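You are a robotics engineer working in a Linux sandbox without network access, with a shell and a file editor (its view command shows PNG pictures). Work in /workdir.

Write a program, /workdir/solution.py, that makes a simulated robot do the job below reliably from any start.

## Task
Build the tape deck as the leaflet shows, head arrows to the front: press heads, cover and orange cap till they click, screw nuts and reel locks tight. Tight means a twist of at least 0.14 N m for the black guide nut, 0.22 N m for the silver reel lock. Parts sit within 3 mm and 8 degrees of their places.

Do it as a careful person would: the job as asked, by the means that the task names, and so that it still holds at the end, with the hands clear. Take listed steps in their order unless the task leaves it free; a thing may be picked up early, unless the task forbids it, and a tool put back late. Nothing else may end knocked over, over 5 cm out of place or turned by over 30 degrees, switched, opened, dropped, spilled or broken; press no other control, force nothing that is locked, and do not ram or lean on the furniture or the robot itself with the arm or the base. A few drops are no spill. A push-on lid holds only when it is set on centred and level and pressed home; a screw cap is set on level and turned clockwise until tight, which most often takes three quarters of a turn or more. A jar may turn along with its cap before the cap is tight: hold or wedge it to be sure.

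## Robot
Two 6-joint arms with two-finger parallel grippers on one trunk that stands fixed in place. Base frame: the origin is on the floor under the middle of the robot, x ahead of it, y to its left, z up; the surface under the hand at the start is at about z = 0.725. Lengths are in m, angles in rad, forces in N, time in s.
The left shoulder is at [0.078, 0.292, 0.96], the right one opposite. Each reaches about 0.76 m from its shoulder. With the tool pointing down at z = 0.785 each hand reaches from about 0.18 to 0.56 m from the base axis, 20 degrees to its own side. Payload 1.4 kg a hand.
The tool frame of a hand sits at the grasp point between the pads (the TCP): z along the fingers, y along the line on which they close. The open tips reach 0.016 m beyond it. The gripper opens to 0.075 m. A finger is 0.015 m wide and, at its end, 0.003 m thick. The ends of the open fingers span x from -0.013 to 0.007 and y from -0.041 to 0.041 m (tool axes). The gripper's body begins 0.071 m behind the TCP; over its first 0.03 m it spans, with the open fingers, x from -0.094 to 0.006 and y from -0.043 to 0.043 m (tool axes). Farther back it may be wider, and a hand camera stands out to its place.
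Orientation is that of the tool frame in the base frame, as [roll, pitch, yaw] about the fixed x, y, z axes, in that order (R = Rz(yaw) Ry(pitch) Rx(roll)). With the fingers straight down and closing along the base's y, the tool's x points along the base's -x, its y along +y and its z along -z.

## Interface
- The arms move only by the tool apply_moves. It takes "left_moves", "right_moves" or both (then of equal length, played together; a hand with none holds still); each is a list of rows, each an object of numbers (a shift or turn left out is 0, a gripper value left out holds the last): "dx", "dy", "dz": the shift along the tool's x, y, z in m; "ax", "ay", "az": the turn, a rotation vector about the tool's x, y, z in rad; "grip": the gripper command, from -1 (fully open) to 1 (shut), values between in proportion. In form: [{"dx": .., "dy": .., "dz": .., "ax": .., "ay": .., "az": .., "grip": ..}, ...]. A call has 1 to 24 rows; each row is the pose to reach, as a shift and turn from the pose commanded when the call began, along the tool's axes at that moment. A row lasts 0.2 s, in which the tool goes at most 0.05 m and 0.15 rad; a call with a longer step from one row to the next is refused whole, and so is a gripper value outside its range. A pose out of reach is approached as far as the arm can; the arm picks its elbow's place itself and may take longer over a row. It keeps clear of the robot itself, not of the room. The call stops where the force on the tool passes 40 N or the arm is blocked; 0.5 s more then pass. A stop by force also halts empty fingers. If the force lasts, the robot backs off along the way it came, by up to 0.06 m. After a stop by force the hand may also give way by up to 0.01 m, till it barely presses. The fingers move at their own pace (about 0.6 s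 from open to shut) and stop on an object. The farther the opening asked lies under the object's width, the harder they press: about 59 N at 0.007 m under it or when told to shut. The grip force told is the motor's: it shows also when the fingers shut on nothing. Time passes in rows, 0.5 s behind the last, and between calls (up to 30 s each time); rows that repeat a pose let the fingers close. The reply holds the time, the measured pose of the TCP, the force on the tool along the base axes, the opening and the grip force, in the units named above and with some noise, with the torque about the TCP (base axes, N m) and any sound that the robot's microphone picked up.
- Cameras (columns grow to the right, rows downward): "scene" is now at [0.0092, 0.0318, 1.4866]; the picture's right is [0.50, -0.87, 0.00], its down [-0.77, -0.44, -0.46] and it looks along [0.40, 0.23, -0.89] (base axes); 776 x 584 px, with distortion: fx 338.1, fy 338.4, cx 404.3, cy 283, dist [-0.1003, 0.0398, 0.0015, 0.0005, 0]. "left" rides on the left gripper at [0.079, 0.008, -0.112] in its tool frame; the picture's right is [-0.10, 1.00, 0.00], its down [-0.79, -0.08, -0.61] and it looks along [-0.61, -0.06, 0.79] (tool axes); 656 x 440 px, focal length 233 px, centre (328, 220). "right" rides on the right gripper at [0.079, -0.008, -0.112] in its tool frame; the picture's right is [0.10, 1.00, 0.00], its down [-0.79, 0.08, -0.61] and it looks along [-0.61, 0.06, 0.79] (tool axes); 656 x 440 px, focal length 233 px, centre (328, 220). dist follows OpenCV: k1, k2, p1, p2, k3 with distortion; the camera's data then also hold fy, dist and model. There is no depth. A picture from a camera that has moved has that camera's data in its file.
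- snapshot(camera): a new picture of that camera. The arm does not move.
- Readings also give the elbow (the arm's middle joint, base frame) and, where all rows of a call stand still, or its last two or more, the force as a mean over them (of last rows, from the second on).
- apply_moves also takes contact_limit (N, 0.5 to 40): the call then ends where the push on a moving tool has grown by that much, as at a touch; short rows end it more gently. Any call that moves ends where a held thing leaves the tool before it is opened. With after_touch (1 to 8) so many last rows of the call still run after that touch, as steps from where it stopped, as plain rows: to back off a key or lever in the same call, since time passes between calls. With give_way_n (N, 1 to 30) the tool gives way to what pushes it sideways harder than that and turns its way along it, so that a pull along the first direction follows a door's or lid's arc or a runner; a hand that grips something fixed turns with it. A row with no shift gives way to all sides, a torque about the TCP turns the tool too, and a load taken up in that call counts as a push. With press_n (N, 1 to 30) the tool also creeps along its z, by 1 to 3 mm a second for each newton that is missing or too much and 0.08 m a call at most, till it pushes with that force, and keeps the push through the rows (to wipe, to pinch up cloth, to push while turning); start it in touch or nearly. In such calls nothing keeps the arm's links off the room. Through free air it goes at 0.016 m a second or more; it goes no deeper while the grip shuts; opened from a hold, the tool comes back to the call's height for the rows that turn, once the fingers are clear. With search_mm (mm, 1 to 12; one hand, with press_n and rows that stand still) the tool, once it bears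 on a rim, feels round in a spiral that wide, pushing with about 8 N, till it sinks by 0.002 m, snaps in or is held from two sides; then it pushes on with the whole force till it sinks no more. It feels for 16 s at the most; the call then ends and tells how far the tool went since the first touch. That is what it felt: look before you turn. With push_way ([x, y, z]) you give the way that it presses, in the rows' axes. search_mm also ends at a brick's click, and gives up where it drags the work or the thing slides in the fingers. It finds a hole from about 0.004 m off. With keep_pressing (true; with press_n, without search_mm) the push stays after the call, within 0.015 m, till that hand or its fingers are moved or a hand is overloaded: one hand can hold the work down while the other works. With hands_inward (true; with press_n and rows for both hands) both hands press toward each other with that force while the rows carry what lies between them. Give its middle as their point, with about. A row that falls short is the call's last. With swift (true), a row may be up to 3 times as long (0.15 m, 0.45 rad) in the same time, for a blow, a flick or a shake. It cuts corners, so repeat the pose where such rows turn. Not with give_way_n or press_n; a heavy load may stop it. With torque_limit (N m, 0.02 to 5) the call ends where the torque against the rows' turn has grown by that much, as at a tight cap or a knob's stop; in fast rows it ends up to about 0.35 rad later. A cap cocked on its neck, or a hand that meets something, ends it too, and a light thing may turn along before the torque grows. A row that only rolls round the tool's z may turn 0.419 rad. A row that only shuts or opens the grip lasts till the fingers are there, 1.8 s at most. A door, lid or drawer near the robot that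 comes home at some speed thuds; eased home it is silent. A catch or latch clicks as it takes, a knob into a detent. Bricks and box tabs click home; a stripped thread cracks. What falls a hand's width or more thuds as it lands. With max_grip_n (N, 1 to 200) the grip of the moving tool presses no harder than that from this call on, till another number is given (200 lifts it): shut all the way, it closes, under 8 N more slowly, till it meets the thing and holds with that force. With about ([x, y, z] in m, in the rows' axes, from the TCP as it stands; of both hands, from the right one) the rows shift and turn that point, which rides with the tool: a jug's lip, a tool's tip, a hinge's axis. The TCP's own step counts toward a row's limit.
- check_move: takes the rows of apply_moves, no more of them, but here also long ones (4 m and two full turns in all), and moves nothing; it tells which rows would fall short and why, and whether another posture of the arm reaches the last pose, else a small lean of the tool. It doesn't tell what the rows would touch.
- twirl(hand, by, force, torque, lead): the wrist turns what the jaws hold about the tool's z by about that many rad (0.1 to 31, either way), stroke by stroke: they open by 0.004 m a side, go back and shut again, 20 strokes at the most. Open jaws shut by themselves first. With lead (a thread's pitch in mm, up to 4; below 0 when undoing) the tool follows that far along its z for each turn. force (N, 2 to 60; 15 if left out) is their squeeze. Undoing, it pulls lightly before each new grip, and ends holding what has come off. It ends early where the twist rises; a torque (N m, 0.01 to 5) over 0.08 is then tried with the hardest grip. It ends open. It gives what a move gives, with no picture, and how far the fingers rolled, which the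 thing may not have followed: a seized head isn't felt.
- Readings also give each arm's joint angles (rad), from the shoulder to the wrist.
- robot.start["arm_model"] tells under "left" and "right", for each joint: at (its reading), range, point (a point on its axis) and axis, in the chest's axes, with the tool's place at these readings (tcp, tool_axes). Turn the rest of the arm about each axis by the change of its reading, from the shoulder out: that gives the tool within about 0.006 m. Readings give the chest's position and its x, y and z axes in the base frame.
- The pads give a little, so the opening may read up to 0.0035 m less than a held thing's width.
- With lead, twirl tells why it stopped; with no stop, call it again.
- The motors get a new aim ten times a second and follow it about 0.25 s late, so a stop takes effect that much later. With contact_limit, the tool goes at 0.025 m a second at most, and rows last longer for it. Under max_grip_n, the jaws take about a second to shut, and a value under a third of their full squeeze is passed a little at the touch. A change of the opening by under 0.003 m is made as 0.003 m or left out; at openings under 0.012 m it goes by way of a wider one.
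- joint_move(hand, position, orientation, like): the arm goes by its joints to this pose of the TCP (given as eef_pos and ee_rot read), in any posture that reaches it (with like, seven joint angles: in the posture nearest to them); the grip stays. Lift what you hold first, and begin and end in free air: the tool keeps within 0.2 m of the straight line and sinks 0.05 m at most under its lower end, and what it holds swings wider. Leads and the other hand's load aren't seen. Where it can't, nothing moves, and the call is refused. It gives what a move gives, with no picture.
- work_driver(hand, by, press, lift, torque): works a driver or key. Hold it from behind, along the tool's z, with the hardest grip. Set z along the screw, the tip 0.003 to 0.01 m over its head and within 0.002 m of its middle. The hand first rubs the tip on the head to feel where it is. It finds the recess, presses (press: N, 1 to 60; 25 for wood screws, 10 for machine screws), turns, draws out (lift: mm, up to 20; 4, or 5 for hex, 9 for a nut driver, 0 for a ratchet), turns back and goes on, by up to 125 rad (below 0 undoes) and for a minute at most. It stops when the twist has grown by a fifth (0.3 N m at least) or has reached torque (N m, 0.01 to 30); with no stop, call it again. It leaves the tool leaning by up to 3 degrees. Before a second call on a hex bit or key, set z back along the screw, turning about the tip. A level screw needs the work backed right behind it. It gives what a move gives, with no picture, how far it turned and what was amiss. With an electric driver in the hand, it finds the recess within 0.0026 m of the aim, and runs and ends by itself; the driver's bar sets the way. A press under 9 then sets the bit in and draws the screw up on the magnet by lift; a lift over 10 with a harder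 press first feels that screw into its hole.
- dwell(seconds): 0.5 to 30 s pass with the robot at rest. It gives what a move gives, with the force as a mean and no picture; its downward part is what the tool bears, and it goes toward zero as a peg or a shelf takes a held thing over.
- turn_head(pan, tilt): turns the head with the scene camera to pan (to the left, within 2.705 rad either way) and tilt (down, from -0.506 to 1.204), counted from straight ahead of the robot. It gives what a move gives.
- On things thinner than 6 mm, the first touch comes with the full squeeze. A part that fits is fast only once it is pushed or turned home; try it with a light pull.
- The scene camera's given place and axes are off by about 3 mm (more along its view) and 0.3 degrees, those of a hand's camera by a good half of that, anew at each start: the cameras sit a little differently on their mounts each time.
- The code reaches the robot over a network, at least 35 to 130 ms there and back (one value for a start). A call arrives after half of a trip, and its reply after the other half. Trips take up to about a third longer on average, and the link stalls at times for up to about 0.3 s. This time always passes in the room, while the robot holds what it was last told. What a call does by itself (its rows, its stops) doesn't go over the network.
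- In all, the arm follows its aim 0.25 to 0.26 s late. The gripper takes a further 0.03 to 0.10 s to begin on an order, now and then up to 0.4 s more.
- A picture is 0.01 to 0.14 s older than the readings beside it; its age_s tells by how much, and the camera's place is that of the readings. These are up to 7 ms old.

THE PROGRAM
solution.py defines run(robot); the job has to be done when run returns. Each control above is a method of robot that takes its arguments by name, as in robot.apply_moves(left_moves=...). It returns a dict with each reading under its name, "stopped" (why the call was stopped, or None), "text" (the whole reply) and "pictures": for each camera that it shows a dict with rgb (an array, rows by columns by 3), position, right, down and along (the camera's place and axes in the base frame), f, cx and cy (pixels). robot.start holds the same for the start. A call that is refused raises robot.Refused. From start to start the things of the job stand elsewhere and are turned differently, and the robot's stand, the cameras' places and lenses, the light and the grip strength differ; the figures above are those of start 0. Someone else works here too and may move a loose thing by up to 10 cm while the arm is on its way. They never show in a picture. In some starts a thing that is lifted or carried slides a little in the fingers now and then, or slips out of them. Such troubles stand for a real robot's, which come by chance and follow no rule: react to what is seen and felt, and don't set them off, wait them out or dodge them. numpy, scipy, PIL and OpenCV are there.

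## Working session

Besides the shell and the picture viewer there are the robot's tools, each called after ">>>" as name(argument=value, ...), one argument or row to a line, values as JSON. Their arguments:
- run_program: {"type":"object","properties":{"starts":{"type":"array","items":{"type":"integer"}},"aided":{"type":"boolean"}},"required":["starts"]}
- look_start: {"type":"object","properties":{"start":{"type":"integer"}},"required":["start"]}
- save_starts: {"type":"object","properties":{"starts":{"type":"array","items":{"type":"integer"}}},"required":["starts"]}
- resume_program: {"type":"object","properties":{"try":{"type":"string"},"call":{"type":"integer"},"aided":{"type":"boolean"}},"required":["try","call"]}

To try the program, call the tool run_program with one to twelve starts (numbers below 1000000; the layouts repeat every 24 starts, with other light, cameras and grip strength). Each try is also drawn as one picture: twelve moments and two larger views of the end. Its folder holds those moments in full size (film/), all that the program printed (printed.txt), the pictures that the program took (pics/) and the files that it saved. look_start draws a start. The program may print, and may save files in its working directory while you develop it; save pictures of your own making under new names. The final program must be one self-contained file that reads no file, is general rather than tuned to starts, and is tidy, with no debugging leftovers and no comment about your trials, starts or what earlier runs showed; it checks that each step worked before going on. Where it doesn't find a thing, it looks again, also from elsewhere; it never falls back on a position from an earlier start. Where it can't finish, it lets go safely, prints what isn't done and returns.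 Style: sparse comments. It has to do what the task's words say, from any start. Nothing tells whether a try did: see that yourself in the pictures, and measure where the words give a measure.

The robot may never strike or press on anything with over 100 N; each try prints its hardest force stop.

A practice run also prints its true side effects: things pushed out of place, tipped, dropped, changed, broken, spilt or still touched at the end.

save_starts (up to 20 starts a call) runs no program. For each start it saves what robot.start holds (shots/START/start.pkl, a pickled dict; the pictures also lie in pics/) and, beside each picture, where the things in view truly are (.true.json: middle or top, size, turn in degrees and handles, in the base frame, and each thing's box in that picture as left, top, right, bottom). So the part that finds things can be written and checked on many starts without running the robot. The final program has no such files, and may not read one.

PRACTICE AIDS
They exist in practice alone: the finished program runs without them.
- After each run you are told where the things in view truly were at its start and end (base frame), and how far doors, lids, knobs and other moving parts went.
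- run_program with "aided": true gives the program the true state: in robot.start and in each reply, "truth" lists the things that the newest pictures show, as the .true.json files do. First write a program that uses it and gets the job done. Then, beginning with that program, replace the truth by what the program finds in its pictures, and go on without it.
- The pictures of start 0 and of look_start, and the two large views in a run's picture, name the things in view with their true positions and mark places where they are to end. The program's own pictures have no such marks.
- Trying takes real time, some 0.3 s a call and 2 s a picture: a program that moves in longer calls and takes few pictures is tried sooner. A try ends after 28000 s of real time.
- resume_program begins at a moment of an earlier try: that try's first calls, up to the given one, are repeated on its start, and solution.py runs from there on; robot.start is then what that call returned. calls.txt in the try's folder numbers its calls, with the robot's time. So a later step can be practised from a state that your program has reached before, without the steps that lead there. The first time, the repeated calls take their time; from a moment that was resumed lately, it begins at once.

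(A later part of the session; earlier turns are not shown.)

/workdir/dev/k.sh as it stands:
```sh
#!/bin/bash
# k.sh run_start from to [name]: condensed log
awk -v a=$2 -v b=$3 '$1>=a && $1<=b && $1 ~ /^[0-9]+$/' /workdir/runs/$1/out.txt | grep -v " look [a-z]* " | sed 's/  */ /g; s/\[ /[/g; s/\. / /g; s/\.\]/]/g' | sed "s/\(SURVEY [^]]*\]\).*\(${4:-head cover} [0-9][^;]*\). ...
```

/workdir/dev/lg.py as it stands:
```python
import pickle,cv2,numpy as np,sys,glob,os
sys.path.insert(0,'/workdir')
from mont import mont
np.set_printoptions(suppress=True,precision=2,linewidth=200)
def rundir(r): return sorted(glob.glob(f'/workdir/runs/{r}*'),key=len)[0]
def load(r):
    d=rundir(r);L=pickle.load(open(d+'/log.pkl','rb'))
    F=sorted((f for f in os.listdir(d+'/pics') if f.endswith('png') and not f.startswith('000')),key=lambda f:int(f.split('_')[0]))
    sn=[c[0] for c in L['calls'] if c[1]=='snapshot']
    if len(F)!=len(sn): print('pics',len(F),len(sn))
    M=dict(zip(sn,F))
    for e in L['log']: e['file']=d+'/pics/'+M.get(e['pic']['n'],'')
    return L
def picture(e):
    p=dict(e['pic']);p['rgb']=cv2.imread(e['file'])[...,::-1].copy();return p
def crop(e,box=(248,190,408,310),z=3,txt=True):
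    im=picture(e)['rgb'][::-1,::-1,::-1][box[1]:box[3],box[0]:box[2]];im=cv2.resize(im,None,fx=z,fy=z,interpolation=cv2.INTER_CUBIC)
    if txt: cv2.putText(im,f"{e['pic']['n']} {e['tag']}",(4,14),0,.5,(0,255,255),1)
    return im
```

>>> run_program(
  starts=[112,113,114,115,116,117,118,119,120,121,122,123],
)

```text
start 112: the program ran to its end; ended at 1950 s after 865 calls; force stops 0; side effects: none; picture: runs/025_start112/film.png
truly, at the start (base frame, m): bare tape deck middle [0.51, 0.27, 0.784], turned -90.0 degrees; brass spacer middle [0.313, 0.677, 0.73], turned 108.0 degrees; guide roller middle [0.353, 0.402, 0.733], turned 42.0 degrees; brass spacer middle [0.325, 0.096, 0.73], turned 65.0 degrees; guide roller middle [0.362, -0.135, 0.733], turned -39.0 degrees; capstan sleeve middle [0.453, 0.058, 0.748], turned -90.0 degrees; rubber pinch roller middle [0.453, 0.007, 0.744], turned -90.0 degrees; full silver reel middle [0.621, 0.544, 0.748], turned 84.0 degrees; empty gold reel middle [0.605, 0.002, 0.748], turned -90.0 degrees; black guide nut middle [0.398, 0.591, 0.743], turned -90.0 degrees; silver reel lock middle [0.447, 0.585, 0.744], turned -29.0 degrees; black guide nut middle [0.398, -0.051, 0.743], turned -90.0 degrees; silver reel lock middle [0.455, -0.052, 0.744], turned -90.0 degrees; black erase head middle [0.51, 0.537, 0.747], turned -78.0 degrees; red record head middle [0.504, 0.606, 0.747], turned 46.0 degrees; green playback head middle [0.51, 0.485, 0.747], turned -82.0 degrees
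truly, at the end (base frame, m): bare tape deck middle [0.51, 0.27, 0.784], turned -90.0 degrees; guide roller middle [0.438, 0.4, 0.805], turned 58.0 degrees; guide roller middle [0.438, 0.14, 0.805], turned -13.0 degrees; capstan sleeve middle [0.452, 0.214, 0.804], turned -61.0 degrees; rubber pinch roller middle [0.424, 0.206, 0.804], turned -60.0 degrees; full silver reel middle [0.555, 0.353, 0.81], turned 54.0 degrees; empty gold reel middle [0.555, 0.187, 0.81], turned -90.0 degrees; black guide nut middle [0.438, 0.4, 0.82], turned -75.0 degrees; silver reel lock middle [0.555, 0.353, 0.828], turned -28.0 degrees; black guide nut middle [0.438, 0.14, 0.82], turned -75.0 degrees; silver reel lock middle [0.555, 0.187, 0.828], turned -77.0 degrees; head cover middle [0.44, 0.3, 0.807], turned -90.0 degrees; orange roller cap middle [0.424, 0.206, 0.817], turned -134.0 degrees
guide roller: it is not between the fingers
guide roller: it is not between the fingers
guide roller: it is not between the fingers
failed []
todo 0

start 113: the program ran to its end; ended at 1573 s after 718 calls; force stops 1, the hardest at 44 N; side effects: none; picture: runs/025_start113/film.png
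truly, at the start (base frame, m): bare tape deck middle [0.51, 0.27, 0.784], turned -90.0 degrees; brass spacer middle [0.296, 0.449, 0.73], turned 5.0 degrees; guide roller middle [0.306, 0.616, 0.733], turned -141.0 degrees; brass spacer middle [0.276, -0.103, 0.73], turned -27.0 degrees; guide roller middle [0.305, 0.029, 0.733], turned -78.0 degrees; capstan sleeve middle [0.453, 0.058, 0.748], turned -90.0 degrees; rubber pinch roller middle [0.453, 0.007, 0.744], turned -90.0 degrees; full silver reel middle [0.605, 0.538, 0.748], turned -90.0 degrees; empty gold reel middle [0.605, 0.002, 0.748], turned -90.0 degrees; black guide nut middle [0.383, 0.596, 0.743], turned -10.0 degrees; silver reel lock middle [0.455, 0.592, 0.744], turned -90.0 degrees; black guide nut middle [0.398, -0.051, 0.743], turned -90.0 degrees; silver reel lock middle [0.455, -0.052, 0.744], turned -90.0 degrees; black erase head middle [0.51, 0.537, 0.747], turned -78.0 degrees; red record head middle [0.51, 0.589, 0.747], turned -105.0 degrees; green playback head middle [0.498, 0.493, 0.747], turned 175.0 degrees
truly, at the end (base frame, m): bare tape deck middle [0.51, 0.27, 0.784], turned -90.0 degrees; guide roller middle [0.438, 0.401, 0.805], turned -172.0 degrees; guide roller middle [0.438, 0.14, 0.805], turned -64.0 degrees; capstan sleeve middle [0.452, 0.214, 0.804], turned -31.0 degrees; rubber pinch roller middle [0.424, 0.206, 0.804], turned -75.0 degrees; full silver reel middle [0.555, 0.353, 0.81], turned -106.0 degrees; empty gold reel middle [0.554, 0.187, 0.81], turned -91.0 degrees; black guide nut middle [0.438, 0.4, 0.82], turned -26.0 degrees; silver reel lock middle [0.555, 0.353, 0.828], turned -149.0 degrees; black guide nut middle [0.438, 0.14, 0.82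], turned -136.0 degrees; silver reel lock middle [0.555, 0.187, 0.828], turned -23.0 degrees; green playback head middle [0.44, 0.27, 0.803], turned -90.0 degrees; head cover middle [0.44, 0.3, 0.807], turned -90.0 degrees; orange roller cap middle [0.424, 0.206, 0.817], turned -135.0 degrees
brass spacer: stopped in row 15 (left hand): the force on the tool passed its limit at 44 N (the readings are from after the stop); the commanded pose is now the measured one
failed []
todo 0

start 114: the program ran to its end; ended at 1477 s after 664 calls; force stops 0; side effects: none; picture: runs/025_start114/film.png
truly, at the start (base frame, m): bare tape deck middle [0.51, 0.37, 0.784], turned -90.0 degrees; brass spacer middle [0.381, 0.794, 0.73], turned -88.0 degrees; guide roller middle [0.355, 0.651, 0.733], turned -49.0 degrees; brass spacer middle [0.329, 0.142, 0.73], turned -152.0 degrees; guide roller middle [0.353, -0.005, 0.733], turned 165.0 degrees; capstan sleeve middle [0.453, 0.158, 0.748], turned -90.0 degrees; rubber pinch roller middle [0.453, 0.107, 0.744], turned -90.0 degrees; full silver reel middle [0.605, 0.638, 0.748], turned -90.0 degrees; empty gold reel middle [0.605, 0.102, 0.748], turned -90.0 degrees; black guide nut middle [0.398, 0.691, 0.743], turned -90.0 degrees; silver reel lock middle [0.455, 0.692, 0.744], turned -90.0 degrees; black guide nut middle [0.408, 0.068, 0.743], turned -64.0 degrees; silver reel lock middle [0.455, 0.048, 0.744], turned -90.0 degrees; black erase head middle [0.51, 0.637, 0.747], turned -78.0 degrees; red record head middle [0.515, 0.708, 0.747], turned -96.0 degrees; green playback head middle [0.51, 0.585, 0.747], turned -82.0 degrees
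truly, at the end (base frame, m): bare tape deck middle [0.51, 0.37, 0.784], turned -90.0 degrees; guide roller middle [0.438, 0.501, 0.805], turned -19.0 degrees; guide roller middle [0.438, 0.24, 0.805], turned -180.0 degrees; capstan sleeve middle [0.452, 0.314, 0.804], turned -75.0 degrees; rubber pinch roller middle [0.424, 0.306, 0.804], turned -75.0 degrees; full silver reel middle [0.554, 0.453, 0.81], turned -79.0 degrees; empty gold reel middle [0.555, 0.287, 0.81], turned -76.0 degrees; black guide nut middle [0.438, 0.5, 0.82], turned -104.0 degrees; silver reel lock middle [0.555, 0.453, 0.828], turned -89.0 degrees; black guide nut middle [0.438, 0.24, 0.82], turned -50.0 degrees; silver reel lock middle [0.555, 0.287, 0.828], turned -72.0 degrees; head cover middle [0.44, 0.4, 0.807], turned 90.0 degrees; orange roller cap middle [0.424, 0.306, 0.817], turned -117.0 degrees
failed []
todo 0

start 115: the program ran to its end; ended at 1441 s after 681 calls; force stops 0; side effects: none; picture: runs/025_start115/film.png
truly, at the start (base frame, m): bare tape deck middle [0.51, 0.27, 0.784], turned -90.0 degrees; brass spacer middle [0.252, 0.41, 0.73], turned -156.0 degrees; guide roller middle [0.332, 0.614, 0.733], turned 100.0 degrees; brass spacer middle [0.414, 0.074, 0.742], turned -141.0 degrees; guide roller middle [0.31, -0.079, 0.733], turned -2.0 degrees; capstan sleeve middle [0.453, 0.058, 0.748], turned -90.0 degrees; rubber pinch roller middle [0.453, 0.007, 0.744], turned -90.0 degrees; full silver reel middle [0.605, 0.538, 0.748], turned -90.0 degrees; empty gold reel middle [0.605, 0.002, 0.748], turned -90.0 degrees; black guide nut middle [0.398, 0.591, 0.743], turned -90.0 degrees; silver reel lock middle [0.446,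 0.57, 0.744], turned -151.0 degrees; black guide nut middle [0.398, -0.051, 0.743], turned -90.0 degrees; silver reel lock middle [0.455, -0.052, 0.744], turned -90.0 degrees; black erase head middle [0.51, 0.537, 0.747], turned -78.0 degrees; red record head middle [0.51, 0.589, 0.747], turned -105.0 degrees; green playback head middle [0.51, 0.485, 0.747], turned -82.0 degrees
truly, at the end (base frame, m): bare tape deck middle [0.51, 0.27, 0.784], turned -90.0 degrees; guide roller middle [0.438, 0.4, 0.805], turned 55.0 degrees; guide roller middle [0.438, 0.14, 0.805], turned 28.0 degrees; capstan sleeve middle [0.452, 0.213, 0.804], turned 14.0 degrees; rubber pinch roller middle [0.424, 0.206, 0.804], turned -60.0 degrees; full silver reel middle [0.556, 0.353, 0.81], turned -105.0 degrees; empty gold reel middle [0.555, 0.187, 0.81], turned -73.0 degrees; black guide nut middle [0.438, 0.4, 0.82], turned -135.0 degrees; silver reel lock middle [0.555, 0.353, 0.828], turned -149.0 degrees; black guide nut middle [0.438, 0.14, 0.82], turned -135.0 degrees; silver reel lock middle [0.555, 0.187, 0.828], turned -63.0 degrees; head cover middle [0.44, 0.3, 0.807], turned -90.0 degrees; orange roller cap middle [0.424, 0.206, 0.817], turned -134.0 degrees
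failed []
todo 0

start 116: the program ran to its end; ended at 1438 s after 680 calls; force stops 0; side effects: none; picture: runs/025_start116/film.png
truly, at the start (base frame, m): bare tape deck middle [0.51, 0.27, 0.784], turned -90.0 degrees; guide roller middle [0.351, 0.418, 0.733], turned 131.0 degrees; brass spacer middle [0.232, 0.021, 0.73], turned -137.0 degrees; guide roller middle [0.316, 0.058, 0.733], turned 105.0 degrees; capstan sleeve middle [0.453, 0.058, 0.748], turned -90.0 degrees; rubber pinch roller middle [0.453, 0.007, 0.744], turned -90.0 degrees; full silver reel middle [0.605, 0.538, 0.748], turned -90.0 degrees; empty gold reel middle [0.605, 0.002, 0.748], turned -90.0 degrees; black guide nut middle [0.397, 0.574, 0.743], turned 68.0 degrees; silver reel lock middle [0.455, 0.592, 0.744], turned -90.0 degrees; black guide nut middle [0.398, -0.051, 0.743], turned -90.0 degrees; silver reel lock middle [0.455, -0.052, 0.744], turned -90.0 degrees; black erase head middle [0.51, 0.537, 0.747], turned -78.0 degrees; red record head middle [0.51, 0.589, 0.747], turned -105.0 degrees; green playback head middle [0.493, 0.496, 0.747], turned -94.0 degrees; head cover middle [0.511, 0.002, 0.751], turned -90.0 degrees
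truly, at the end (base frame, m): bare tape deck middle [0.51, 0.27, 0.784], turned -90.0 degrees; guide roller middle [0.438, 0.401, 0.805], turned 147.0 degrees; guide roller middle [0.438, 0.14, 0.805], turned 119.0 degrees; capstan sleeve middle [0.452, 0.215, 0.804], turned -14.0 degrees; rubber pinch roller middle [0.423, 0.206, 0.804], turned -45.0 degrees; full silver reel middle [0.555, 0.354, 0.81], turned -120.0 degrees; empty gold reel middle [0.555, 0.187, 0.81], turned -97.0 degrees; black guide nut middle [0.438, 0.4, 0.82], turned 55.0 degrees; silver reel lock middle [0.555, 0.353, 0.828], turned -146.0 degrees; black guide nut middle [0.438, 0.14, 0.82], turned -135.0 degrees; silver reel lock middle [0.555, 0.187, 0.828], turned -74.0 degrees; head cover middle [0.44, 0.3, 0.807], turned -90.0 degrees; orange roller cap middle [0.424, 0.206, 0.817], turned -134.0 degrees
brass spacer: it is not between the fingers
failed []
todo 0

start 117: the program ran to its end; ended at 1406 s after 654 calls; force stops 0; side effects: none; picture: runs/025_start117/film.png
truly, at the start (base frame, m): bare tape deck middle [0.51, 0.27, 0.784], turned -90.0 degrees; brass spacer middle [0.358, 0.602, 0.73], turned -58.0 degrees; guide roller middle [0.36, 0.668, 0.733], turned -9.0 degrees; brass spacer middle [0.266, 0.04, 0.73], turned 43.0 degrees; guide roller middle [0.341, 0.015, 0.733], turned 160.0 degrees; capstan sleeve middle [0.453, 0.058, 0.748], turned -90.0 degrees; rubber pinch roller middle [0.453, 0.007, 0.744], turned -90.0 degrees; full silver reel middle [0.605, 0.538, 0.748], turned -90.0 degrees; empty gold reel middle [0.605, 0.002, 0.748], turned -90.0 degrees; black guide nut middle [0.398, 0.591, 0.743], turned -90.0 degrees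; silver reel lock middle [0.455, 0.592, 0.744], turned -90.0 degrees; black guide nut middle [0.398, -0.051, 0.743], turned -90.0 degrees; silver reel lock middle [0.455, -0.052, 0.744], turned -90.0 degrees; black erase head middle [0.51, 0.537, 0.747], turned -78.0 degrees; red record head middle [0.51, 0.589, 0.747], turned -105.0 degrees; green playback head middle [0.498, 0.497, 0.747], turned -44.0 degrees
truly, at the end (base frame, m): bare tape deck middle [0.51, 0.27, 0.784], turned -90.0 degrees; guide roller middle [0.438, 0.401, 0.805], turned 3.0 degrees; guide roller middle [0.438, 0.14, 0.805], turned 145.0 degrees; capstan sleeve middle [0.452, 0.214, 0.804], turned -45.0 degrees; rubber pinch roller middle [0.424, 0.206, 0.804], turned -75.0 degrees; full silver reel middle [0.555, 0.354, 0.81], turned -121.0 degrees; empty gold reel middle [0.555, 0.187, 0.81], turned -90.0 degrees; black guide nut middle [0.438, 0.4, 0.82], turned -91.0 degrees; silver reel lock middle [0.555, 0.353, 0.828], turned -148.0 degrees; black guide nut middle [0.438, 0.14, 0.82], turned -120.0 degrees; silver reel lock middle [0.555, 0.187, 0.828], turned -77.0 degrees; head cover middle [0.44, 0.3, 0.807], turned -90.0 degrees; orange roller cap middle [0.424, 0.206, 0.817], turned -52.0 degrees
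failed []
todo 0

start 118: the program ran to its end; ended at 1637 s after 715 calls; force stops 0; side effects: none; picture: runs/025_start118/film.png
truly, at the start (base frame, m): bare tape deck middle [0.508, 0.336, 0.784], turned -7.0 degrees; brass spacer middle [0.273, 0.482, 0.73], turned 61.0 degrees; guide roller middle [0.316, 0.583, 0.733], turned 138.0 degrees; brass spacer middle [0.357, 0.092, 0.73], turned -139.0 degrees; guide roller middle [0.309, 0.098, 0.733], turned -47.0 degrees; capstan sleeve middle [0.505, 0.137, 0.748], turned -97.0 degrees; rubber pinch roller middle [0.453, 0.057, 0.744], turned -90.0 degrees; full silver reel middle [0.605, 0.588, 0.748], turned -90.0 degrees; empty gold reel middle [0.605, 0.052, 0.748], turned -90.0 degrees; black guide nut middle [0.379, 0.633, 0.743], turned 83.0 degrees; silver reel lock middle [0.455, 0.642, 0.744], turned -90.0 degrees; black guide nut middle [0.397, -0.013, 0.743], turned -97.0 degrees; silver reel lock middle [0.455, -0.002, 0.744], turned -90.0 degrees; black erase head middle [0.51, 0.587, 0.747], turned -78.0 degrees; red record head middle [0.51, 0.639, 0.747], turned -105.0 degrees; green playback head middle [0.51, 0.535, 0.747], turned -82.0 degrees
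truly, at the end (base frame, m): bare tape deck middle [0.508, 0.336, 0.784], turned -7.0 degrees; brass spacer middle [0.628, 0.249, 0.792], turned -43.0 degrees; guide roller middle [0.628, 0.249, 0.805], turned -38.0 degrees; guide roller middle [0.37, 0.28, 0.805], turned -8.0 degrees; capstan sleeve middle [0.556, 0.271, 0.804], turned 2.0 degrees; rubber pinch roller middle [0.561, 0.242, 0.804], turned 8.0 degrees; full silver reel middle [0.431, 0.39, 0.81], turned -111.0 degrees; empty gold reel middle [0.596, 0.37, 0.81], turned -48.0 degrees; black guide nut middle [0.628, 0.249, 0.82], turned 70.0 degrees; silver reel lock middle [0.431, 0.391, 0.828], turned 128.0 degrees; black guide nut middle [0.37, 0.28, 0.82], turned -39.0 degrees; silver reel lock middle [0.596, 0.37, 0.828], turned -54.0 degrees; head cover middle [0.469, 0.27, 0.807], turned -7.0 degrees; orange roller cap middle [0.561, 0.243, 0.817], turned -84.0 degrees
failed []
todo 0

start 119: the program ran to its end; ended at 1962 s after 870 calls; force stops 0; side effects: none; picture: runs/025_start119/film.png
truly, at the start (base frame, m): bare tape deck middle [0.558, 0.231, 0.784], turned 176.0 degrees; brass spacer middle [0.217, 0.353, 0.73], turned 16.0 degrees; guide roller middle [0.397, 0.624, 0.733], turned -46.0 degrees; brass spacer middle [0.384, 0.045, 0.73], turned -147.0 degrees; guide roller middle [0.359, -0.081, 0.733], turned 147.0 degrees; capstan sleeve middle [0.503, 0.008, 0.748], turned -90.0 degrees; rubber pinch roller middle [0.503, -0.043, 0.744], turned -90.0 degrees; full silver reel middle [0.655, 0.488, 0.748], turned -90.0 degrees; empty gold reel middle [0.655, -0.048, 0.748], turned -90.0 degrees; black guide nut middle [0.448, 0.541, 0.743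], turned -90.0 degrees; silver reel lock middle [0.505, 0.542, 0.744], turned -90.0 degrees; black guide nut middle [0.448, -0.101, 0.743], turned -90.0 degrees; silver reel lock middle [0.505, -0.102, 0.744], turned -90.0 degrees; black erase head middle [0.56, 0.487, 0.747], turned -78.0 degrees; red record head middle [0.56, 0.539, 0.747], turned -105.0 degrees; green playback head middle [0.56, 0.435, 0.747], turned -82.0 degrees
truly, at the end (base frame, m): bare tape deck middle [0.557, 0.231, 0.784], turned 176.0 degrees; guide roller middle [0.692, 0.295, 0.805], turned -95.0 degrees; guide roller middle [0.432, 0.311, 0.805], turned -96.0 degrees; capstan sleeve middle [0.505, 0.293, 0.804], turned -31.0 degrees; rubber pinch roller middle [0.499, 0.321, 0.804], turned -94.0 degrees; full silver reel middle [0.637, 0.182, 0.81], turned -123.0 degrees; empty gold reel middle [0.472, 0.192, 0.81], turned -80.0 degrees; black guide nut middle [0.432, 0.311, 0.82], turned -109.0 degrees; silver reel lock middle [0.472, 0.192, 0.828], turned 131.0 degrees; black guide nut middle [0.692, 0.295, 0.82], turned -4.0 degrees; silver reel lock middle [0.637, 0.181, 0.828], turned -31.0 degrees; head cover middle [0.592, 0.299, 0.807], turned -4.0 degrees; orange roller cap middle [0.499, 0.321, 0.817], turned -122.0 degrees
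black guide nut: left hand out of reach, approached as far as the arm can
black guide nut: left hand out of reach, approached as far as the arm can
empty gold reel: stopped in row 9 (left hand): the held thing left the tool; the commanded pose is now the measured one
failed []
todo 0

start 120: the program ran to its end; ended at 1469 s after 684 calls; force stops 0; side effects: none; picture: runs/025_start120/film.png
truly, at the start (base frame, m): bare tape deck middle [0.51, 0.27, 0.784], turned -90.0 degrees; brass spacer middle [0.293, 0.45, 0.73], turned -158.0 degrees; guide roller middle [0.316, 0.558, 0.733], turned -145.0 degrees; brass spacer middle [0.324, 0.001, 0.73], turned -128.0 degrees; guide roller middle [0.309, -0.069, 0.733], turned 176.0 degrees; capstan sleeve middle [0.453, 0.058, 0.748], turned -90.0 degrees; rubber pinch roller middle [0.453, 0.007, 0.744], turned -90.0 degrees; full silver reel middle [0.605, 0.538, 0.748], turned -90.0 degrees; empty gold reel middle [0.605, 0.002, 0.748], turned -90.0 degrees; black guide nut middle [0.386, 0.584, 0.743], turned 160.0 degrees; silver reel lock middle [0.455, 0.592, 0.744], turned -90.0 degrees; black guide nut middle [0.398, -0.051, 0.743], turned -90.0 degrees; silver reel lock middle [0.455, -0.052, 0.744], turned -90.0 degrees; black erase head middle [0.51, 0.537, 0.747], turned -78.0 degrees; red record head middle [0.51, 0.589, 0.747], turned -105.0 degrees; green playback head middle [0.51, 0.485, 0.747], turned -82.0 degrees
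truly, at the end (base frame, m): bare tape deck middle [0.51, 0.27, 0.784], turned -90.0 degrees; guide roller middle [0.438, 0.401, 0.805], turned -176.0 degrees; guide roller middle [0.438, 0.14, 0.805], turned -154.0 degrees; capstan sleeve middle [0.452, 0.214, 0.804], turned -44.0 degrees; rubber pinch roller middle [0.424, 0.206, 0.804], turned -90.0 degrees; full silver reel middle [0.555, 0.353, 0.81], turned -120.0 degrees; empty gold reel middle [0.555, 0.187, 0.81], turned -75.0 degrees; black guide nut middle [0.438, 0.4, 0.82], turned 129.0 degrees; silver reel lock middle [0.555, 0.353, 0.828], turned 141.0 degrees; black guide nut middle [0.438, 0.14, 0.82], turned -120.0 degrees; silver reel lock middle [0.555, 0.187, 0.828], turned -92.0 degrees; head cover middle [0.44, 0.3, 0.807], turned -90.0 degrees; orange roller cap middle [0.424, 0.206, 0.817], turned -134.0 degrees
failed []
todo 0

start 121: the program ran to its end; ended at 1442 s after 637 calls; force stops 0; side effects: none; picture: runs/025_start121/film.png
truly, at the start (base frame, m): bare tape deck middle [0.51, 0.27, 0.784], turned -90.0 degrees; brass spacer middle [0.376, 0.509, 0.742], turned 116.0 degrees; guide roller middle [0.319, 0.615, 0.733], turned -6.0 degrees; brass spacer middle [0.408, -0.009, 0.742], turned -150.0 degrees; guide roller middle [0.324, -0.045, 0.733], turned -148.0 degrees; capstan sleeve middle [0.453, 0.058, 0.748], turned -90.0 degrees; rubber pinch roller middle [0.453, 0.007, 0.744], turned -90.0 degrees; full silver reel middle [0.605, 0.538, 0.748], turned -90.0 degrees; empty gold reel middle [0.605, 0.002, 0.748], turned -90.0 degrees; black guide nut middle [0.398, 0.591, 0.743], turned -90.0 degrees; silver reel lock middle [0.455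, 0.592, 0.744], turned -90.0 degrees; black guide nut middle [0.398, -0.051, 0.743], turned -90.0 degrees; silver reel lock middle [0.455, -0.052, 0.744], turned -90.0 degrees; black erase head middle [0.499, 0.538, 0.747], turned 1.0 degrees; red record head middle [0.51, 0.589, 0.747], turned -105.0 degrees; green playback head middle [0.51, 0.485, 0.747], turned -82.0 degrees
truly, at the end (base frame, m): bare tape deck middle [0.51, 0.27, 0.784], turned -90.0 degrees; guide roller middle [0.439, 0.4, 0.805], turned -36.0 degrees; guide roller middle [0.438, 0.14, 0.805], turned -103.0 degrees; capstan sleeve middle [0.452, 0.214, 0.804], turned 15.0 degrees; rubber pinch roller middle [0.424, 0.206, 0.804], turned -60.0 degrees; full silver reel middle [0.556, 0.353, 0.81], turned -105.0 degrees; empty gold reel middle [0.555, 0.187, 0.81], turned -47.0 degrees; black guide nut middle [0.438, 0.4, 0.82], turned -89.0 degrees; silver reel lock middle [0.555, 0.353, 0.828], turned -119.0 degrees; black guide nut middle [0.438, 0.14, 0.82], turned -75.0 degrees; silver reel lock middle [0.555, 0.187, 0.828], turned -63.0 degrees; head cover middle [0.44, 0.3, 0.807], turned -90.0 degrees; orange roller cap middle [0.424, 0.206, 0.817], turned -135.0 degrees
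failed []
todo 0

start 122: the program ran to its end; ended at 1766 s after 785 calls; force stops 0; side effects: none; picture: runs/025_start122/film.png
truly, at the start (base frame, m): bare tape deck middle [0.51, 0.27, 0.784], turned -90.0 degrees; brass spacer middle [0.408, 0.706, 0.73], turned 107.0 degrees; guide roller middle [0.348, 0.506, 0.738], turned 94.0 degrees; brass spacer middle [0.314, 0.059, 0.73], turned 112.0 degrees; guide roller middle [0.352, -0.111, 0.733], turned 88.0 degrees; capstan sleeve middle [0.453, 0.058, 0.748], turned -90.0 degrees; rubber pinch roller middle [0.453, 0.007, 0.744], turned -90.0 degrees; full silver reel middle [0.605, 0.538, 0.748], turned -90.0 degrees; empty gold reel middle [0.605, 0.002, 0.748], turned -90.0 degrees; black guide nut middle [0.398, 0.591, 0.743], turned -90.0 degrees; silver reel lock middle [0.455, 0.592, 0.744], turned -90.0 degrees; black guide nut middle [0.398, -0.051, 0.743], turned -90.0 degrees; silver reel lock middle [0.455, -0.052, 0.744], turned -90.0 degrees; black erase head middle [0.51, 0.537, 0.747], turned -78.0 degrees; red record head middle [0.51, 0.589, 0.747], turned -105.0 degrees; green playback head middle [0.51, 0.485, 0.747], turned -82.0 degrees
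truly, at the end (base frame, m): bare tape deck middle [0.51, 0.27, 0.784], turned -90.0 degrees; guide roller middle [0.438, 0.14, 0.805], turned 15.0 degrees; guide roller middle [0.438, 0.4, 0.805], turned -107.0 degrees; capstan sleeve middle [0.452, 0.214, 0.804], turned -14.0 degrees; rubber pinch roller middle [0.424, 0.206, 0.804], turned -45.0 degrees; full silver reel middle [0.555, 0.353, 0.81], turned -120.0 degrees; empty gold reel middle [0.555, 0.187, 0.81], turned -92.0 degrees; black guide nut middle [0.438, 0.4, 0.82], turned -90.0 degrees; silver reel lock middle [0.555, 0.353, 0.828], turned -145.0 degrees; black guide nut middle [0.438, 0.14, 0.82], turned -135.0 degrees; silver reel lock middle [0.555, 0.187, 0.828], turned -73.0 degrees; head cover middle [0.44, 0.3, 0.807], turned -90.0 degrees; orange roller cap middle [0.424, 0.206, 0.817], turned -133.0 degrees
failed []
todo 0

start 123: the program ran to its end; ended at 1484 s after 672 calls; force stops 0; side effects: none; picture: runs/025_start123/film.png
truly, at the start (base frame, m): bare tape deck middle [0.51, 0.27, 0.784], turned -90.0 degrees; brass spacer middle [0.359, 0.599, 0.73], turned 143.0 degrees; guide roller middle [0.315, 0.643, 0.733], turned 24.0 degrees; brass spacer middle [0.374, 0.057, 0.742], turned 159.0 degrees; guide roller middle [0.342, -0.031, 0.733], turned -35.0 degrees; capstan sleeve middle [0.655, 0.094, 0.748], turned 96.0 degrees; rubber pinch roller middle [0.453, 0.007, 0.744], turned -90.0 degrees; full silver reel middle [0.605, 0.538, 0.748], turned -90.0 degrees; empty gold reel middle [0.605, 0.002, 0.748], turned -90.0 degrees; black guide nut middle [0.398, 0.591, 0.743], turned -90.0 degrees; silver reel lock middle [0.455, 0.592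, 0.744], turned -90.0 degrees; black guide nut middle [0.407, -0.041, 0.743], turned -105.0 degrees; silver reel lock middle [0.455, -0.052, 0.744], turned -90.0 degrees; black erase head middle [0.51, 0.537, 0.747], turned -78.0 degrees; red record head middle [0.51, 0.589, 0.747], turned -105.0 degrees; green playback head middle [0.505, 0.472, 0.747], turned 89.0 degrees
truly, at the end (base frame, m): bare tape deck middle [0.51, 0.27, 0.784], turned -90.0 degrees; guide roller middle [0.438, 0.4, 0.805], turned -6.0 degrees; guide roller middle [0.438, 0.14, 0.805], turned -49.0 degrees; capstan sleeve middle [0.452, 0.214, 0.804], turned 125.0 degrees; rubber pinch roller middle [0.424, 0.206, 0.804], turned -45.0 degrees; full silver reel middle [0.555, 0.353, 0.81], turned -121.0 degrees; empty gold reel middle [0.555, 0.187, 0.81], turned -77.0 degrees; black guide nut middle [0.438, 0.4, 0.82], turned -90.0 degrees; silver reel lock middle [0.555, 0.353, 0.828], turned -72.0 degrees; black guide nut middle [0.438, 0.14, 0.82], turned -107.0 degrees; silver reel lock middle [0.555, 0.187, 0.828], turned -79.0 degrees; head cover middle [0.44, 0.3, 0.807], turned -90.0 degrees; orange roller cap middle [0.424, 0.206, 0.817], turned -135.0 degrees
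failed []
todo 0
```

```bash
cd /workdir; for n in $(seq 112 123); do f=runs/025_start$n/out.txt; echo "== $n clicks $(grep -c 'CLICK True' $f)/$(grep -c CLICK $f) pecks $(grep -c PECK $f) setdown $(grep -c SETDOWN $f) thread $(grep -c 'THREAD True' $f)/$(grep -c THREAD $f) $(tail -1 $f)"; grep TIGHTEN $f | sed 's/ *TIGHTEN//' | tr '\n' '|' | sed 's/, /,/g' | cut -c1-330; echo; done
```

```text
== 112 clicks 5/5 pecks 20 setdown 1 thread 4/4 865 END 1949.5 216.17
552 True 18.66 [0.16,0.28,0.16,0.26,0.32,0.34,0.53] 54.4|636 True 9.49 [0.19,0.29,0.24,0.23,0.58] 54.4|772 True 19.56 [0.25,0.25,0.41,0.24,0.31,0.38,0.47] 51.4|862 True 19.76 [0.2,0.22,0.2,0.28,0.37,0.4,0.58] 52.7|

== 113 clicks 5/5 pecks 18 setdown 0 thread 4/4 718 END 1572.9 108.46
393 False 26.25 [0.25,0.24,0.21,0.26,0.28,0.32,0.22,0.31] 52.8|400 True 0.19 [0.27,0.45] 56.9|490 True 13.37 [0.29,0.27,0.25,0.26,0.31,0.65] 56.3|627 True 20.24 [0.19,0.16,0.26,0.35,0.26,0.3,0.5] 52.1|715 True 25.59 [0.16,0.18,0.34,0.22,0.35,0.33,0.24,0.46] 52.0|

== 114 clicks 5/5 pecks 17 setdown 1 thread 4/4 664 END 1476.9 54.9
359 True 7.7 [0.18,0.14,0.24,0.37] 50.2|446 False 26.22 [0.21,0.22,0.22,0.29,0.23,0.27,0.15,0.33] 46.6|453 True 0.26 [0.25,0.42] 49.9|571 True 11.22 [0.19,0.23,0.33,0.41,0.43] 48.3|633 False 28.08 [0.03,0.03,0.0,0.06,0.05,0.09,0.07,0.02] 48.3|652 False 28.15 [0.05,0.11,0.03,0.05,0.09,0.02,0.09,0.03] 50.1|661 True 6.96 [0.17,0.31

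== 115 clicks 5/7 pecks 19 setdown 1 thread 4/4 681 END 1441.0 56.38
388 True 25.65 [0.15,0.27,0.3,0.26,0.24,0.15,0.29,0.46] 50.1|473 True 19.56 [0.15,0.19,0.15,0.27,0.28,0.26,0.44] 52.9|604 True 19.74 [0.16,0.2,0.16,0.25,0.25,0.35,0.48] 49.9|678 True 25.59 [0.21,0.21,0.23,0.1,0.24,0.33,0.41,0.57] 49.9|

== 116 clicks 5/5 pecks 17 setdown 0 thread 4/4 680 END 1437.8 61.44
346 True 14.96 [0.18,0.22,0.26,0.26,0.21,0.38] 55.3|431 True 19.31 [0.11,0.24,0.21,0.25,0.24,0.26,0.56] 55.4|561 True 14.84 [0.16,0.19,0.26,0.27,0.32,0.44] 55.4|603 False 27.99 [0.0,0.07,0.09,0.03,0.09,0.07,0.01,0.09] 56.0|635 False 28.01 [0.02,0.05,0.1,0.07,0.1,0.08,0.05,0.09] 55.3|657 False 28.12 [0.03,0.02,0.03,0.08,0.08,0.09

== 117 clicks 5/5 pecks 17 setdown 0 thread 4/4 654 END 1405.5 61.11
342 True 10.24 [0.21,0.27,0.27,0.26,0.49] 54.1|432 True 24.36 [0.17,0.23,0.22,0.29,0.31,0.27,0.31,0.55] 51.3|567 True 19.63 [0.28,0.28,0.34,0.33,0.22,0.31,0.44] 50.6|651 True 19.59 [0.16,0.28,0.33,0.2,0.36,0.34,0.51] 50.8|

== 118 clicks 5/7 pecks 21 setdown 0 thread 4/4 715 END 1636.5 60.99
418 True 7.17 [0.18,0.21,0.2,0.35] 55.3|502 True 8.58 [0.07,0.29,0.24,0.35] 54.5|632 True 14.59 [0.19,0.27,0.37,0.36,0.42,0.57] 55.2|712 True 15.56 [0.25,0.24,0.32,0.36,0.35,0.44] 54.3|

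== 119 clicks 5/8 pecks 23 setdown 1 thread 4/5 870 END 1961.6 193.31
498 True 15.85 [0.18,0.19,0.25,0.32,0.3,0.42] 57.0|609 True 10.27 [0.24,0.24,0.32,0.29,0.42] 57.2|776 True 11.83 [0.11,0.12,0.21,0.2,0.56] 56.7|867 True 19.19 [0.17,0.22,0.29,0.24,0.33,0.41,0.51] 56.4|

== 120 clicks 5/5 pecks 17 setdown 0 thread 4/4 684 END 1469.0 55.71
361 True 23.8 [0.1,0.23,0.21,0.24,0.23,0.26,0.32,0.63] 56.1|453 True 24.2 [0.11,0.28,0.2,0.27,0.25,0.21,0.33,0.59] 54.8|592 True 10.21 [0.17,0.2,0.28,0.35,0.43] 56.7|681 True 14.79 [0.2,0.2,0.32,0.36,0.41,0.48] 57.9|

== 121 clicks 5/5 pecks 17 setdown 0 thread 4/4 637 END 1441.8 59.49
339 True 7.78 [0.25,0.19,0.26,0.35] 52.9|427 True 19.13 [0.14,0.2,0.25,0.32,0.28,0.27,0.48] 52.7|561 True 20.0 [0.14,0.25,0.26,0.21,0.21,0.37,0.46] 48.8|634 True 25.69 [0.27,0.12,0.07,0.12,0.25,0.25,0.38,0.64] 49.7|

== 122 clicks 5/5 pecks 21 setdown 1 thread 4/4 785 END 1766.0 328.46
439 True 10.2 [0.17,0.2,0.32,0.22,0.38] 50.2|525 True 14.66 [0.19,0.25,0.26,0.3,0.26,0.58] 49.7|682 True 14.82 [0.08,0.18,0.23,0.34,0.34,0.52] 48.4|767 False 28.14 [0.02,0.05,0.08,0.04,0.06,0.06,0.09,0.05] 49.2|782 True 15.44 [0.17,0.22,0.25,0.2,0.3,0.43] 49.0|

== 123 clicks 5/6 pecks 19 setdown 1 thread 4/4 672 END 1483.8 74.91
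376 True 14.51 [0.2,0.26,0.2,0.27,0.31,0.42] 54.8|461 True 14.23 [0.17,0.19,0.21,0.27,0.32,0.53] 53.9|600 True 11.16 [0.14,0.2,0.24,0.33,0.46] 54.4|669 True 19.91 [0.11,0.16,0.19,0.23,0.31,0.35,0.6] 54.5|
```

```bash
cd /workdir; for n in 112 113 116 119; do echo == $n; grep -n "PRINT\|^[0-9]* ==" runs/025_start$n/out.txt | grep -B1 -A1 PRINT | cut -d: -f2- | cut -c1-110; done; ls runs/025_start112; ls runs/025_start112/film
```

```text
== 112
258 == 10 guide roller clock 461.9 cpu 47
281 PRINT guide roller: it is not between the fingers
308 PRINT guide roller: it is not between the fingers
373 PRINT guide roller: it is not between the fingers
469 == 11 black guide nut clock 998.4 cpu 199
--
774 == 16 silver reel lock clock 1716.4 cpu 212
864 PRINT failed []
865 PRINT todo 0
== 113
208 == 8 brass spacer clock 382.7 cpu 47
231 PRINT brass spacer: stopped in row 15 (left hand): the force on the tool passed its limit at 44 N (the rea
264 == 9 guide roller clock 526.9 cpu 87
--
629 == 16 silver reel lock clock 1342.5 cpu 104
717 PRINT failed []
718 PRINT todo 0
== 116
193 == 8 brass spacer clock 345.3 cpu 33
200 PRINT brass spacer: it is not between the fingers
228 == 9 guide roller clock 405.4 cpu 36
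--
563 == 16 silver reel lock clock 1175.2 cpu 57
679 PRINT failed []
680 PRINT todo 0
== 119
390 == 11 black guide nut clock 664.0 cpu 64
420 PRINT black guide nut: left hand out of reach, approached as far as the arm can
467 PRINT black guide nut: left hand out of reach, approached as far as the arm can
500 == 12 black guide nut clock 968.6 cpu 70
--
636 == 14 empty gold reel clock 1360.9 cpu 181
643 PRINT empty gold reel: stopped in row 9 (left hand): the held thing left the tool; the commanded pose is n
672 == 15 silver reel lock clock 1416.0 cpu 186
778 == 16 silver reel lock clock 1722.3 cpu 189
869 PRINT failed []
870 PRINT todo 0
calls.txt
film
film.png
log.pkl
out.txt
pics
printed.txt
solution.py
00_0s.png
01_53s.png
02_119s.png
03_185s.png
04_300s.png
05_473s.png
06_665s.png
07_877s.png
08_1083s.png
09_1337s.png
10_1646s.png
11_1950s.png
```

```bash
cd /workdir; grep -h "heard" runs/025_start1*/out.txt | sed 's/.*heard//' | cut -c1-60 | sort | uniq -c; dev/k.sh 025_start112 258 400 "guide roller" 140; echo; dev/k.sh 025_start113 208 250 "brass spacer" 140
```

```text
     60 ': 'snap'}
258 SITS 0.62 [-0.1 0.3 1 ] 0 truth None
258 == 10 guide roller clock 461.9 cpu 47
261 inspect 0.79 moved [-0.4 0.5 0.3] tilt 0 [('silver reel lock', 0.47), ('black guide nut', 0.35)]
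261 plan True [361 -131 733] pitch 15 take 25 44 [-55 69 -40 -43 -3 -5] place 38 44 [-23 35 7 -55 1 7]
263 feel 725.0 corr [0 -0 0] tips 12.53 Fz 6.3 
263 between 0.8 tilt 0 miss [-0.4 0.4 -10.7]
265 between 0.8 tilt 0 miss [-0.8 3.4 -9.9]
267 between 0.81 tilt 1 miss [0.7 0.7 -10.3]
269 between 0.79 tilt 1 miss [0.3 -0.5 -11 ]
272 between 0.8 tilt 1 miss [0.5 1.6 -10.9]
274 between 0.81 tilt 1 miss [-0.2 -0.2 -11.8]
276 between 0.79 tilt 1 miss [-0.7 1.5 -11.7]
278 between 0.8 tilt 1 miss [-1 1.3 -12.1]
281 PRINT guide roller: it is not between the fingers
281 RESUME
286 SITS 0.18 [0 0.1 1.7] 0 truth None
288 inspect 0.76 moved [6.7 4.4 -0.1] tilt 0 [('silver reel lock', 0.39), ('black guide nut', 0.37)]
288 plan True [368 -127 733] pitch 15 take 27 44 [-54 70 -42 -41 5 24] place 38 44 [-23 35 7 -55 1 7]
290 feel 725.0 corr [-0 0 0] tips 11.48 Fz 4.9 
290 between 0.74 tilt 0 miss [-0.5 0.9 -9.7]
292 between 0.72 tilt 0 miss [-1.5 2.2 -9.4]
294 between 0.76 tilt 0 miss [1 0.8 -9.3]
296 between 0.76 tilt 1 miss [0 1.2 -9.5]
299 between 0.76 tilt 1 miss [-0.1 -0.3 -9.5]
301 between 0.76 tilt 1 miss [-0.2 0.2 -9.8]
303 between 0.71 tilt 1 miss [-0.1 0.8 -10.8]
305 between 0.68 tilt 1 miss [-1.5 1.4 -11.2]
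308 PRINT guide roller: it is not between the fingers
308 RESUME
313 SITS 0.16 [-0 -0 7.4] 0 truth None
313 GIVEUP 0.29 [666 -95 733] 0
344 SURVEY ['guide roller'] guide roller 0.37 [511 -97 733] t0
347 inspect None at [511 -97 733] was 0.37 
349 inspect None at [393 -93 733] was 0.31 
351 inspect 0.82 moved [-0.5 0.6 0.2] tilt 0 [('silver reel lock', 0.35), ('black guide nut', 0.33)]
353 inspect 0.87 moved [-0.2 -0.3 0.1] tilt 0 [('silver reel lock', 0.42), ('black guide nut', 0.39)]
353 plan True [366 -121 733] pitch 0 take 39 44 [-58 75 -52 -23 -1 -92] place 39 44 [-23 49 -17 -31 -1 -7]
355 feel 725.0 corr [0 0 0] tips 12.98 Fz 7.0 
355 between 0.68 tilt 0 miss [-0.8 2 -11.9]
357 between 0.72 tilt 0 miss [1 3.6 -11.3]
359 between 0.69 tilt 0 miss [0.1 0.8 -11.8]
361 between 0.7 tilt 1 miss [-0.7 1.6 -11.9]
364 between 0.13 tilt 1 miss [0.2 1.4 -13.6]
366 between 0.13 tilt 1 miss [-1 1.5 -13.1]
368 between 0.13 tilt 1 miss [-2 2.8 -13.5]
370 between 0.14 tilt 1 miss [-3.4 0.6 -13.9]
373 PRINT guide roller: it is not between the fingers
373 RESUME
378 SITS 0.18 [0 0 7.3] 0 truth None
378 GIVEUP 0.3 [655 -85 752] 42
378 GIVEUP 0.3 [717 -105 733] 0
378 GIVEUP 0.3 [674 -113 732] 0
378 GIVEUP 0.26 [638 -108 733] 0
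378 GIVEUP 0.25 [646 -178 733] 0
378 GIVEUP 0.19 [667 -95 733] 0

208 SITS 0.62 [-0.2 0.2 -0.9] 0 truth None
208 == 8 brass spacer clock 382.7 cpu 47
211 inspect None at [361 121 733] was 0.50 
214 inspect None at [361 270 734] was 0.47 [('brass spacer', 0.34)]
216 inspect None at [361 193 734] was 0.45 [('brass spacer', 0.35)]
219 inspect None at [548 -81 733] was 0.42 
221 inspect None at [531 26 745] was 0.38 
224 inspect 0.49 moved [2.9 -5 -1.3] tilt 30 
224 plan False [365 197 732] pitch 40 take 45 32 [-23 24 63 -126 11 24] place 36 32 [41 29 65 -133 33 42]
226 feel 737.0 corr [1.4 -1.1 2.6] tips -1.89 Fz 6.4 
226 between 0.62 tilt 28 miss [6.3 1.1 -4.7]
228 between 0.33 tilt 25 miss [2.3 1.3 -10.2]
230 between 0.31 tilt 24 miss [3.7 -1.7 -11.9]
231 !! apply the force on the tool passed its limit at 44 N (the reading 
231 PRINT brass spacer:  the force on the tool passed its limit at 44 N (the readings are from after the stop); the commanded pose is now th
231 RESUME
238 SITS 0.01 [-0 -0 28.8] 0 truth None
240 inspect None at [365 261 733] was 0.34 [('brass spacer', 0.31)]
243 inspect None at [384 -83 732] was 0.34 
245 inspect 0.65 moved [-1.4 -1.5 -0.1] tilt 0 
245 plan True [271 -100 730] pitch 0 take 20 32 [-61 64 -29 -36 -5 7] place 46 32 [-22 47 -12 -36 -4 -2]
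247 feel 725.0 corr [0 -0.1 0.1] tips -0.01 Fz 2.3 
247 between 0.8 tilt 0 miss [1.8 -1.3 3.5]
249 between 0.75 tilt 0 miss [1.9 0.5 0.9]
```

View /workdir/runs/025_start112/film.png

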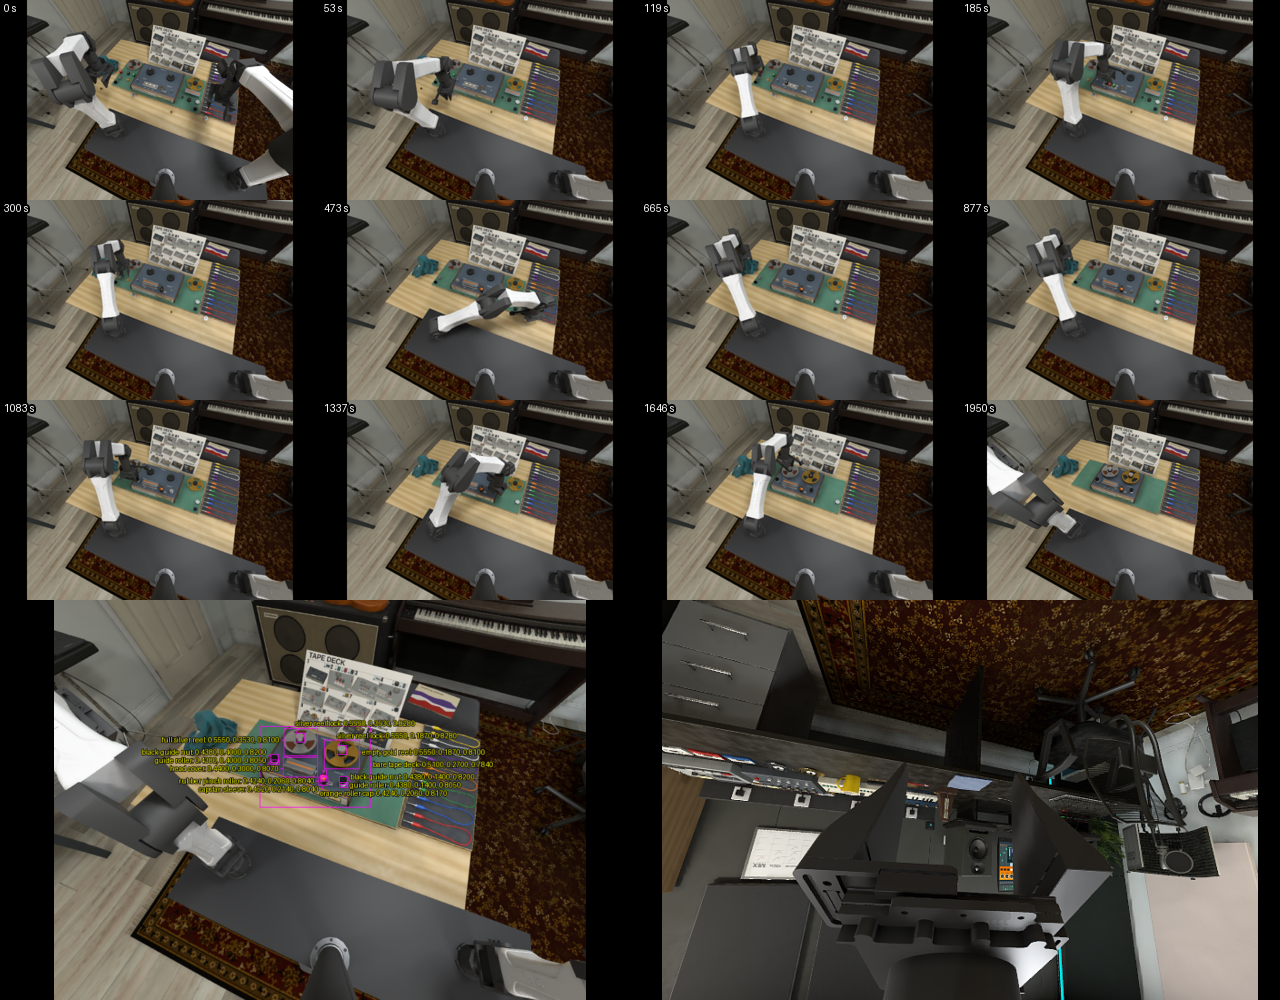

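```bash
cd /workdir; cat dev/show.py | head -60; python dev/show.py full 025_start112 261 263 353 355; cp v/a.png v/b.png;  python dev/show.py full 025_start113 211 224 226 230; dev/k.sh 025_start112 379 469 "guide roller" 140 | grep -v "GIVEUP\|load"
```

```text
# show.py run n1 n2 ... : crops round the fingers, with the model's held part drawn in
import sys;sys.path.insert(0,'/workdir/dev')
from lg import *
from core import *
K={k.name:k for k in KINDS}
def draw(e,parts=(),box=(248,180,408,300),z=3,gamma=.8):
    p=picture(e);v=View(p,e['cam']);im=np.uint8(255*(p['rgb']/255)**gamma)[::-1,::-1,::-1][box[1]:box[3],box[0]:box[2]];im=cv2.resize(im,None,fx=z,fy=z,interpolation=cv2.INTER_CUBIC)
    parts=list(parts)+([(K[e['held'][0]],e['cam']@e['held'][1])] if e.get('held') else [])
    for k,T in parts:
        ed=v.visible_edges(k.shape,T,gripper(e['opening']).at(e['tool']))
        for u in v.project(T,ed[:,:3])[0]: cv2.circle(im,tuple(np.int32(((np.array([655,439])-u-box[:2]+.5)*z-.5).round())),1,(255,0,255),-1)
    cv2.putText(im,f"{e['pic']['n']} {e['tag']}",(4,14),0,.5,(0,255,255),1);return im
if __name__=='__main__':
    ims=[];box=(248,180,408,300);z=3
    for a in sys.argv[1:]:
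        if a=='wide': box=(128,110,528,410);z=1.2
        elif a=='full': box=(0,0,656,440);z=.75
        elif a=='near': box=(248,180,408,300);z=3
        elif '_' in a: L=load(a)
        else: ims.append(draw(min(L['log'],key=lambda e:abs(e['pic']['n']-int(a))),box=box,z=z))
    mont(ims,'/workdir/v/a.png',3)
408 SURVEY ['guide roller'] guide roller 0.20 [512 -96 733] t0
410 inspect None at [512 -96 733] was 0.20 
412 inspect 0.82 moved [-1.1 -0.2 0.2] tilt 0 [('silver reel lock', 0.41)]
412 plan True [364 -131 733] pitch 15 take 29 44 [-54 71 -44 -38 -10 -35] place 37 44 [-22 35 7 -55 -3 -7]
414 feel 725.0 corr [0 0 0] tips 13.45 Fz 7.1 
414 between 0.68 tilt 0 miss [0.6 0.5 -11.8]
416 between 0.67 tilt 0 miss [0.3 4.2 -10.8]
418 between 0.69 tilt 0 miss [1.2 -1.2 -11.6]
420 between 0.7 tilt 0 miss [0.5 1.1 -11.7]
423 between 0.24 tilt 0 miss [1.8 -1.2 -12.6]
425 between 0.59 tilt 0 miss [0.7 3.8 -11.8]
427 between 0.67 tilt 0 miss [0.2 2.1 -12.3]
429 between 0.66 tilt 0 miss [-0.6 1.7 -13.1]
432 between 0.58 tilt 1 miss [-0.4 2.5 -12.9]
434 between 0.64 tilt 1 miss [-1.9 1.7 -13.7]
436 between 0.63 tilt 1 miss [0.9 -2.1 -14.2]
438 between 0.65 tilt 1 miss [0.6 -1 -14 ]
440 picked False 24.2 tips 15.58
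440 SETDOWN
448 inspect 0.86 moved [-2.7 3.5 -0.2] tilt 0 [('silver reel lock', 0.42), ('black guide nut', 0.39)]
448 plan True [293 3 733] pitch 0 take 21 44 [-53 50 -1 -48 -1 -7] place 36 44 [-23 49 -17 -31 -1 -7]
450 feel 725.0 corr [0.1 -0.1 0.2] tips -0.04 Fz 3.4 
450 between 0.4 tilt 0 miss [-0.3 0.6 0.6]
452 between 0.52 tilt 0 miss [-1.3 1.9 -1.9]
454 between 0.44 tilt 0 miss [0.4 1.3 -0.2]
456 picked True 24.2 tips 0.17
465 PECK 3 [0 0] depth 9.47 off [0 -0] F [0.1 0.7 0.9] tilt 0
466 lowered True [0.3 -0.3 -0.6] [2.3 -0.4 2.1]
469 SITS 0.7 [-0.2 -0.2 0.7] 0 truth None
469 == 11 black guide nut clock 998.4 cpu 199
```

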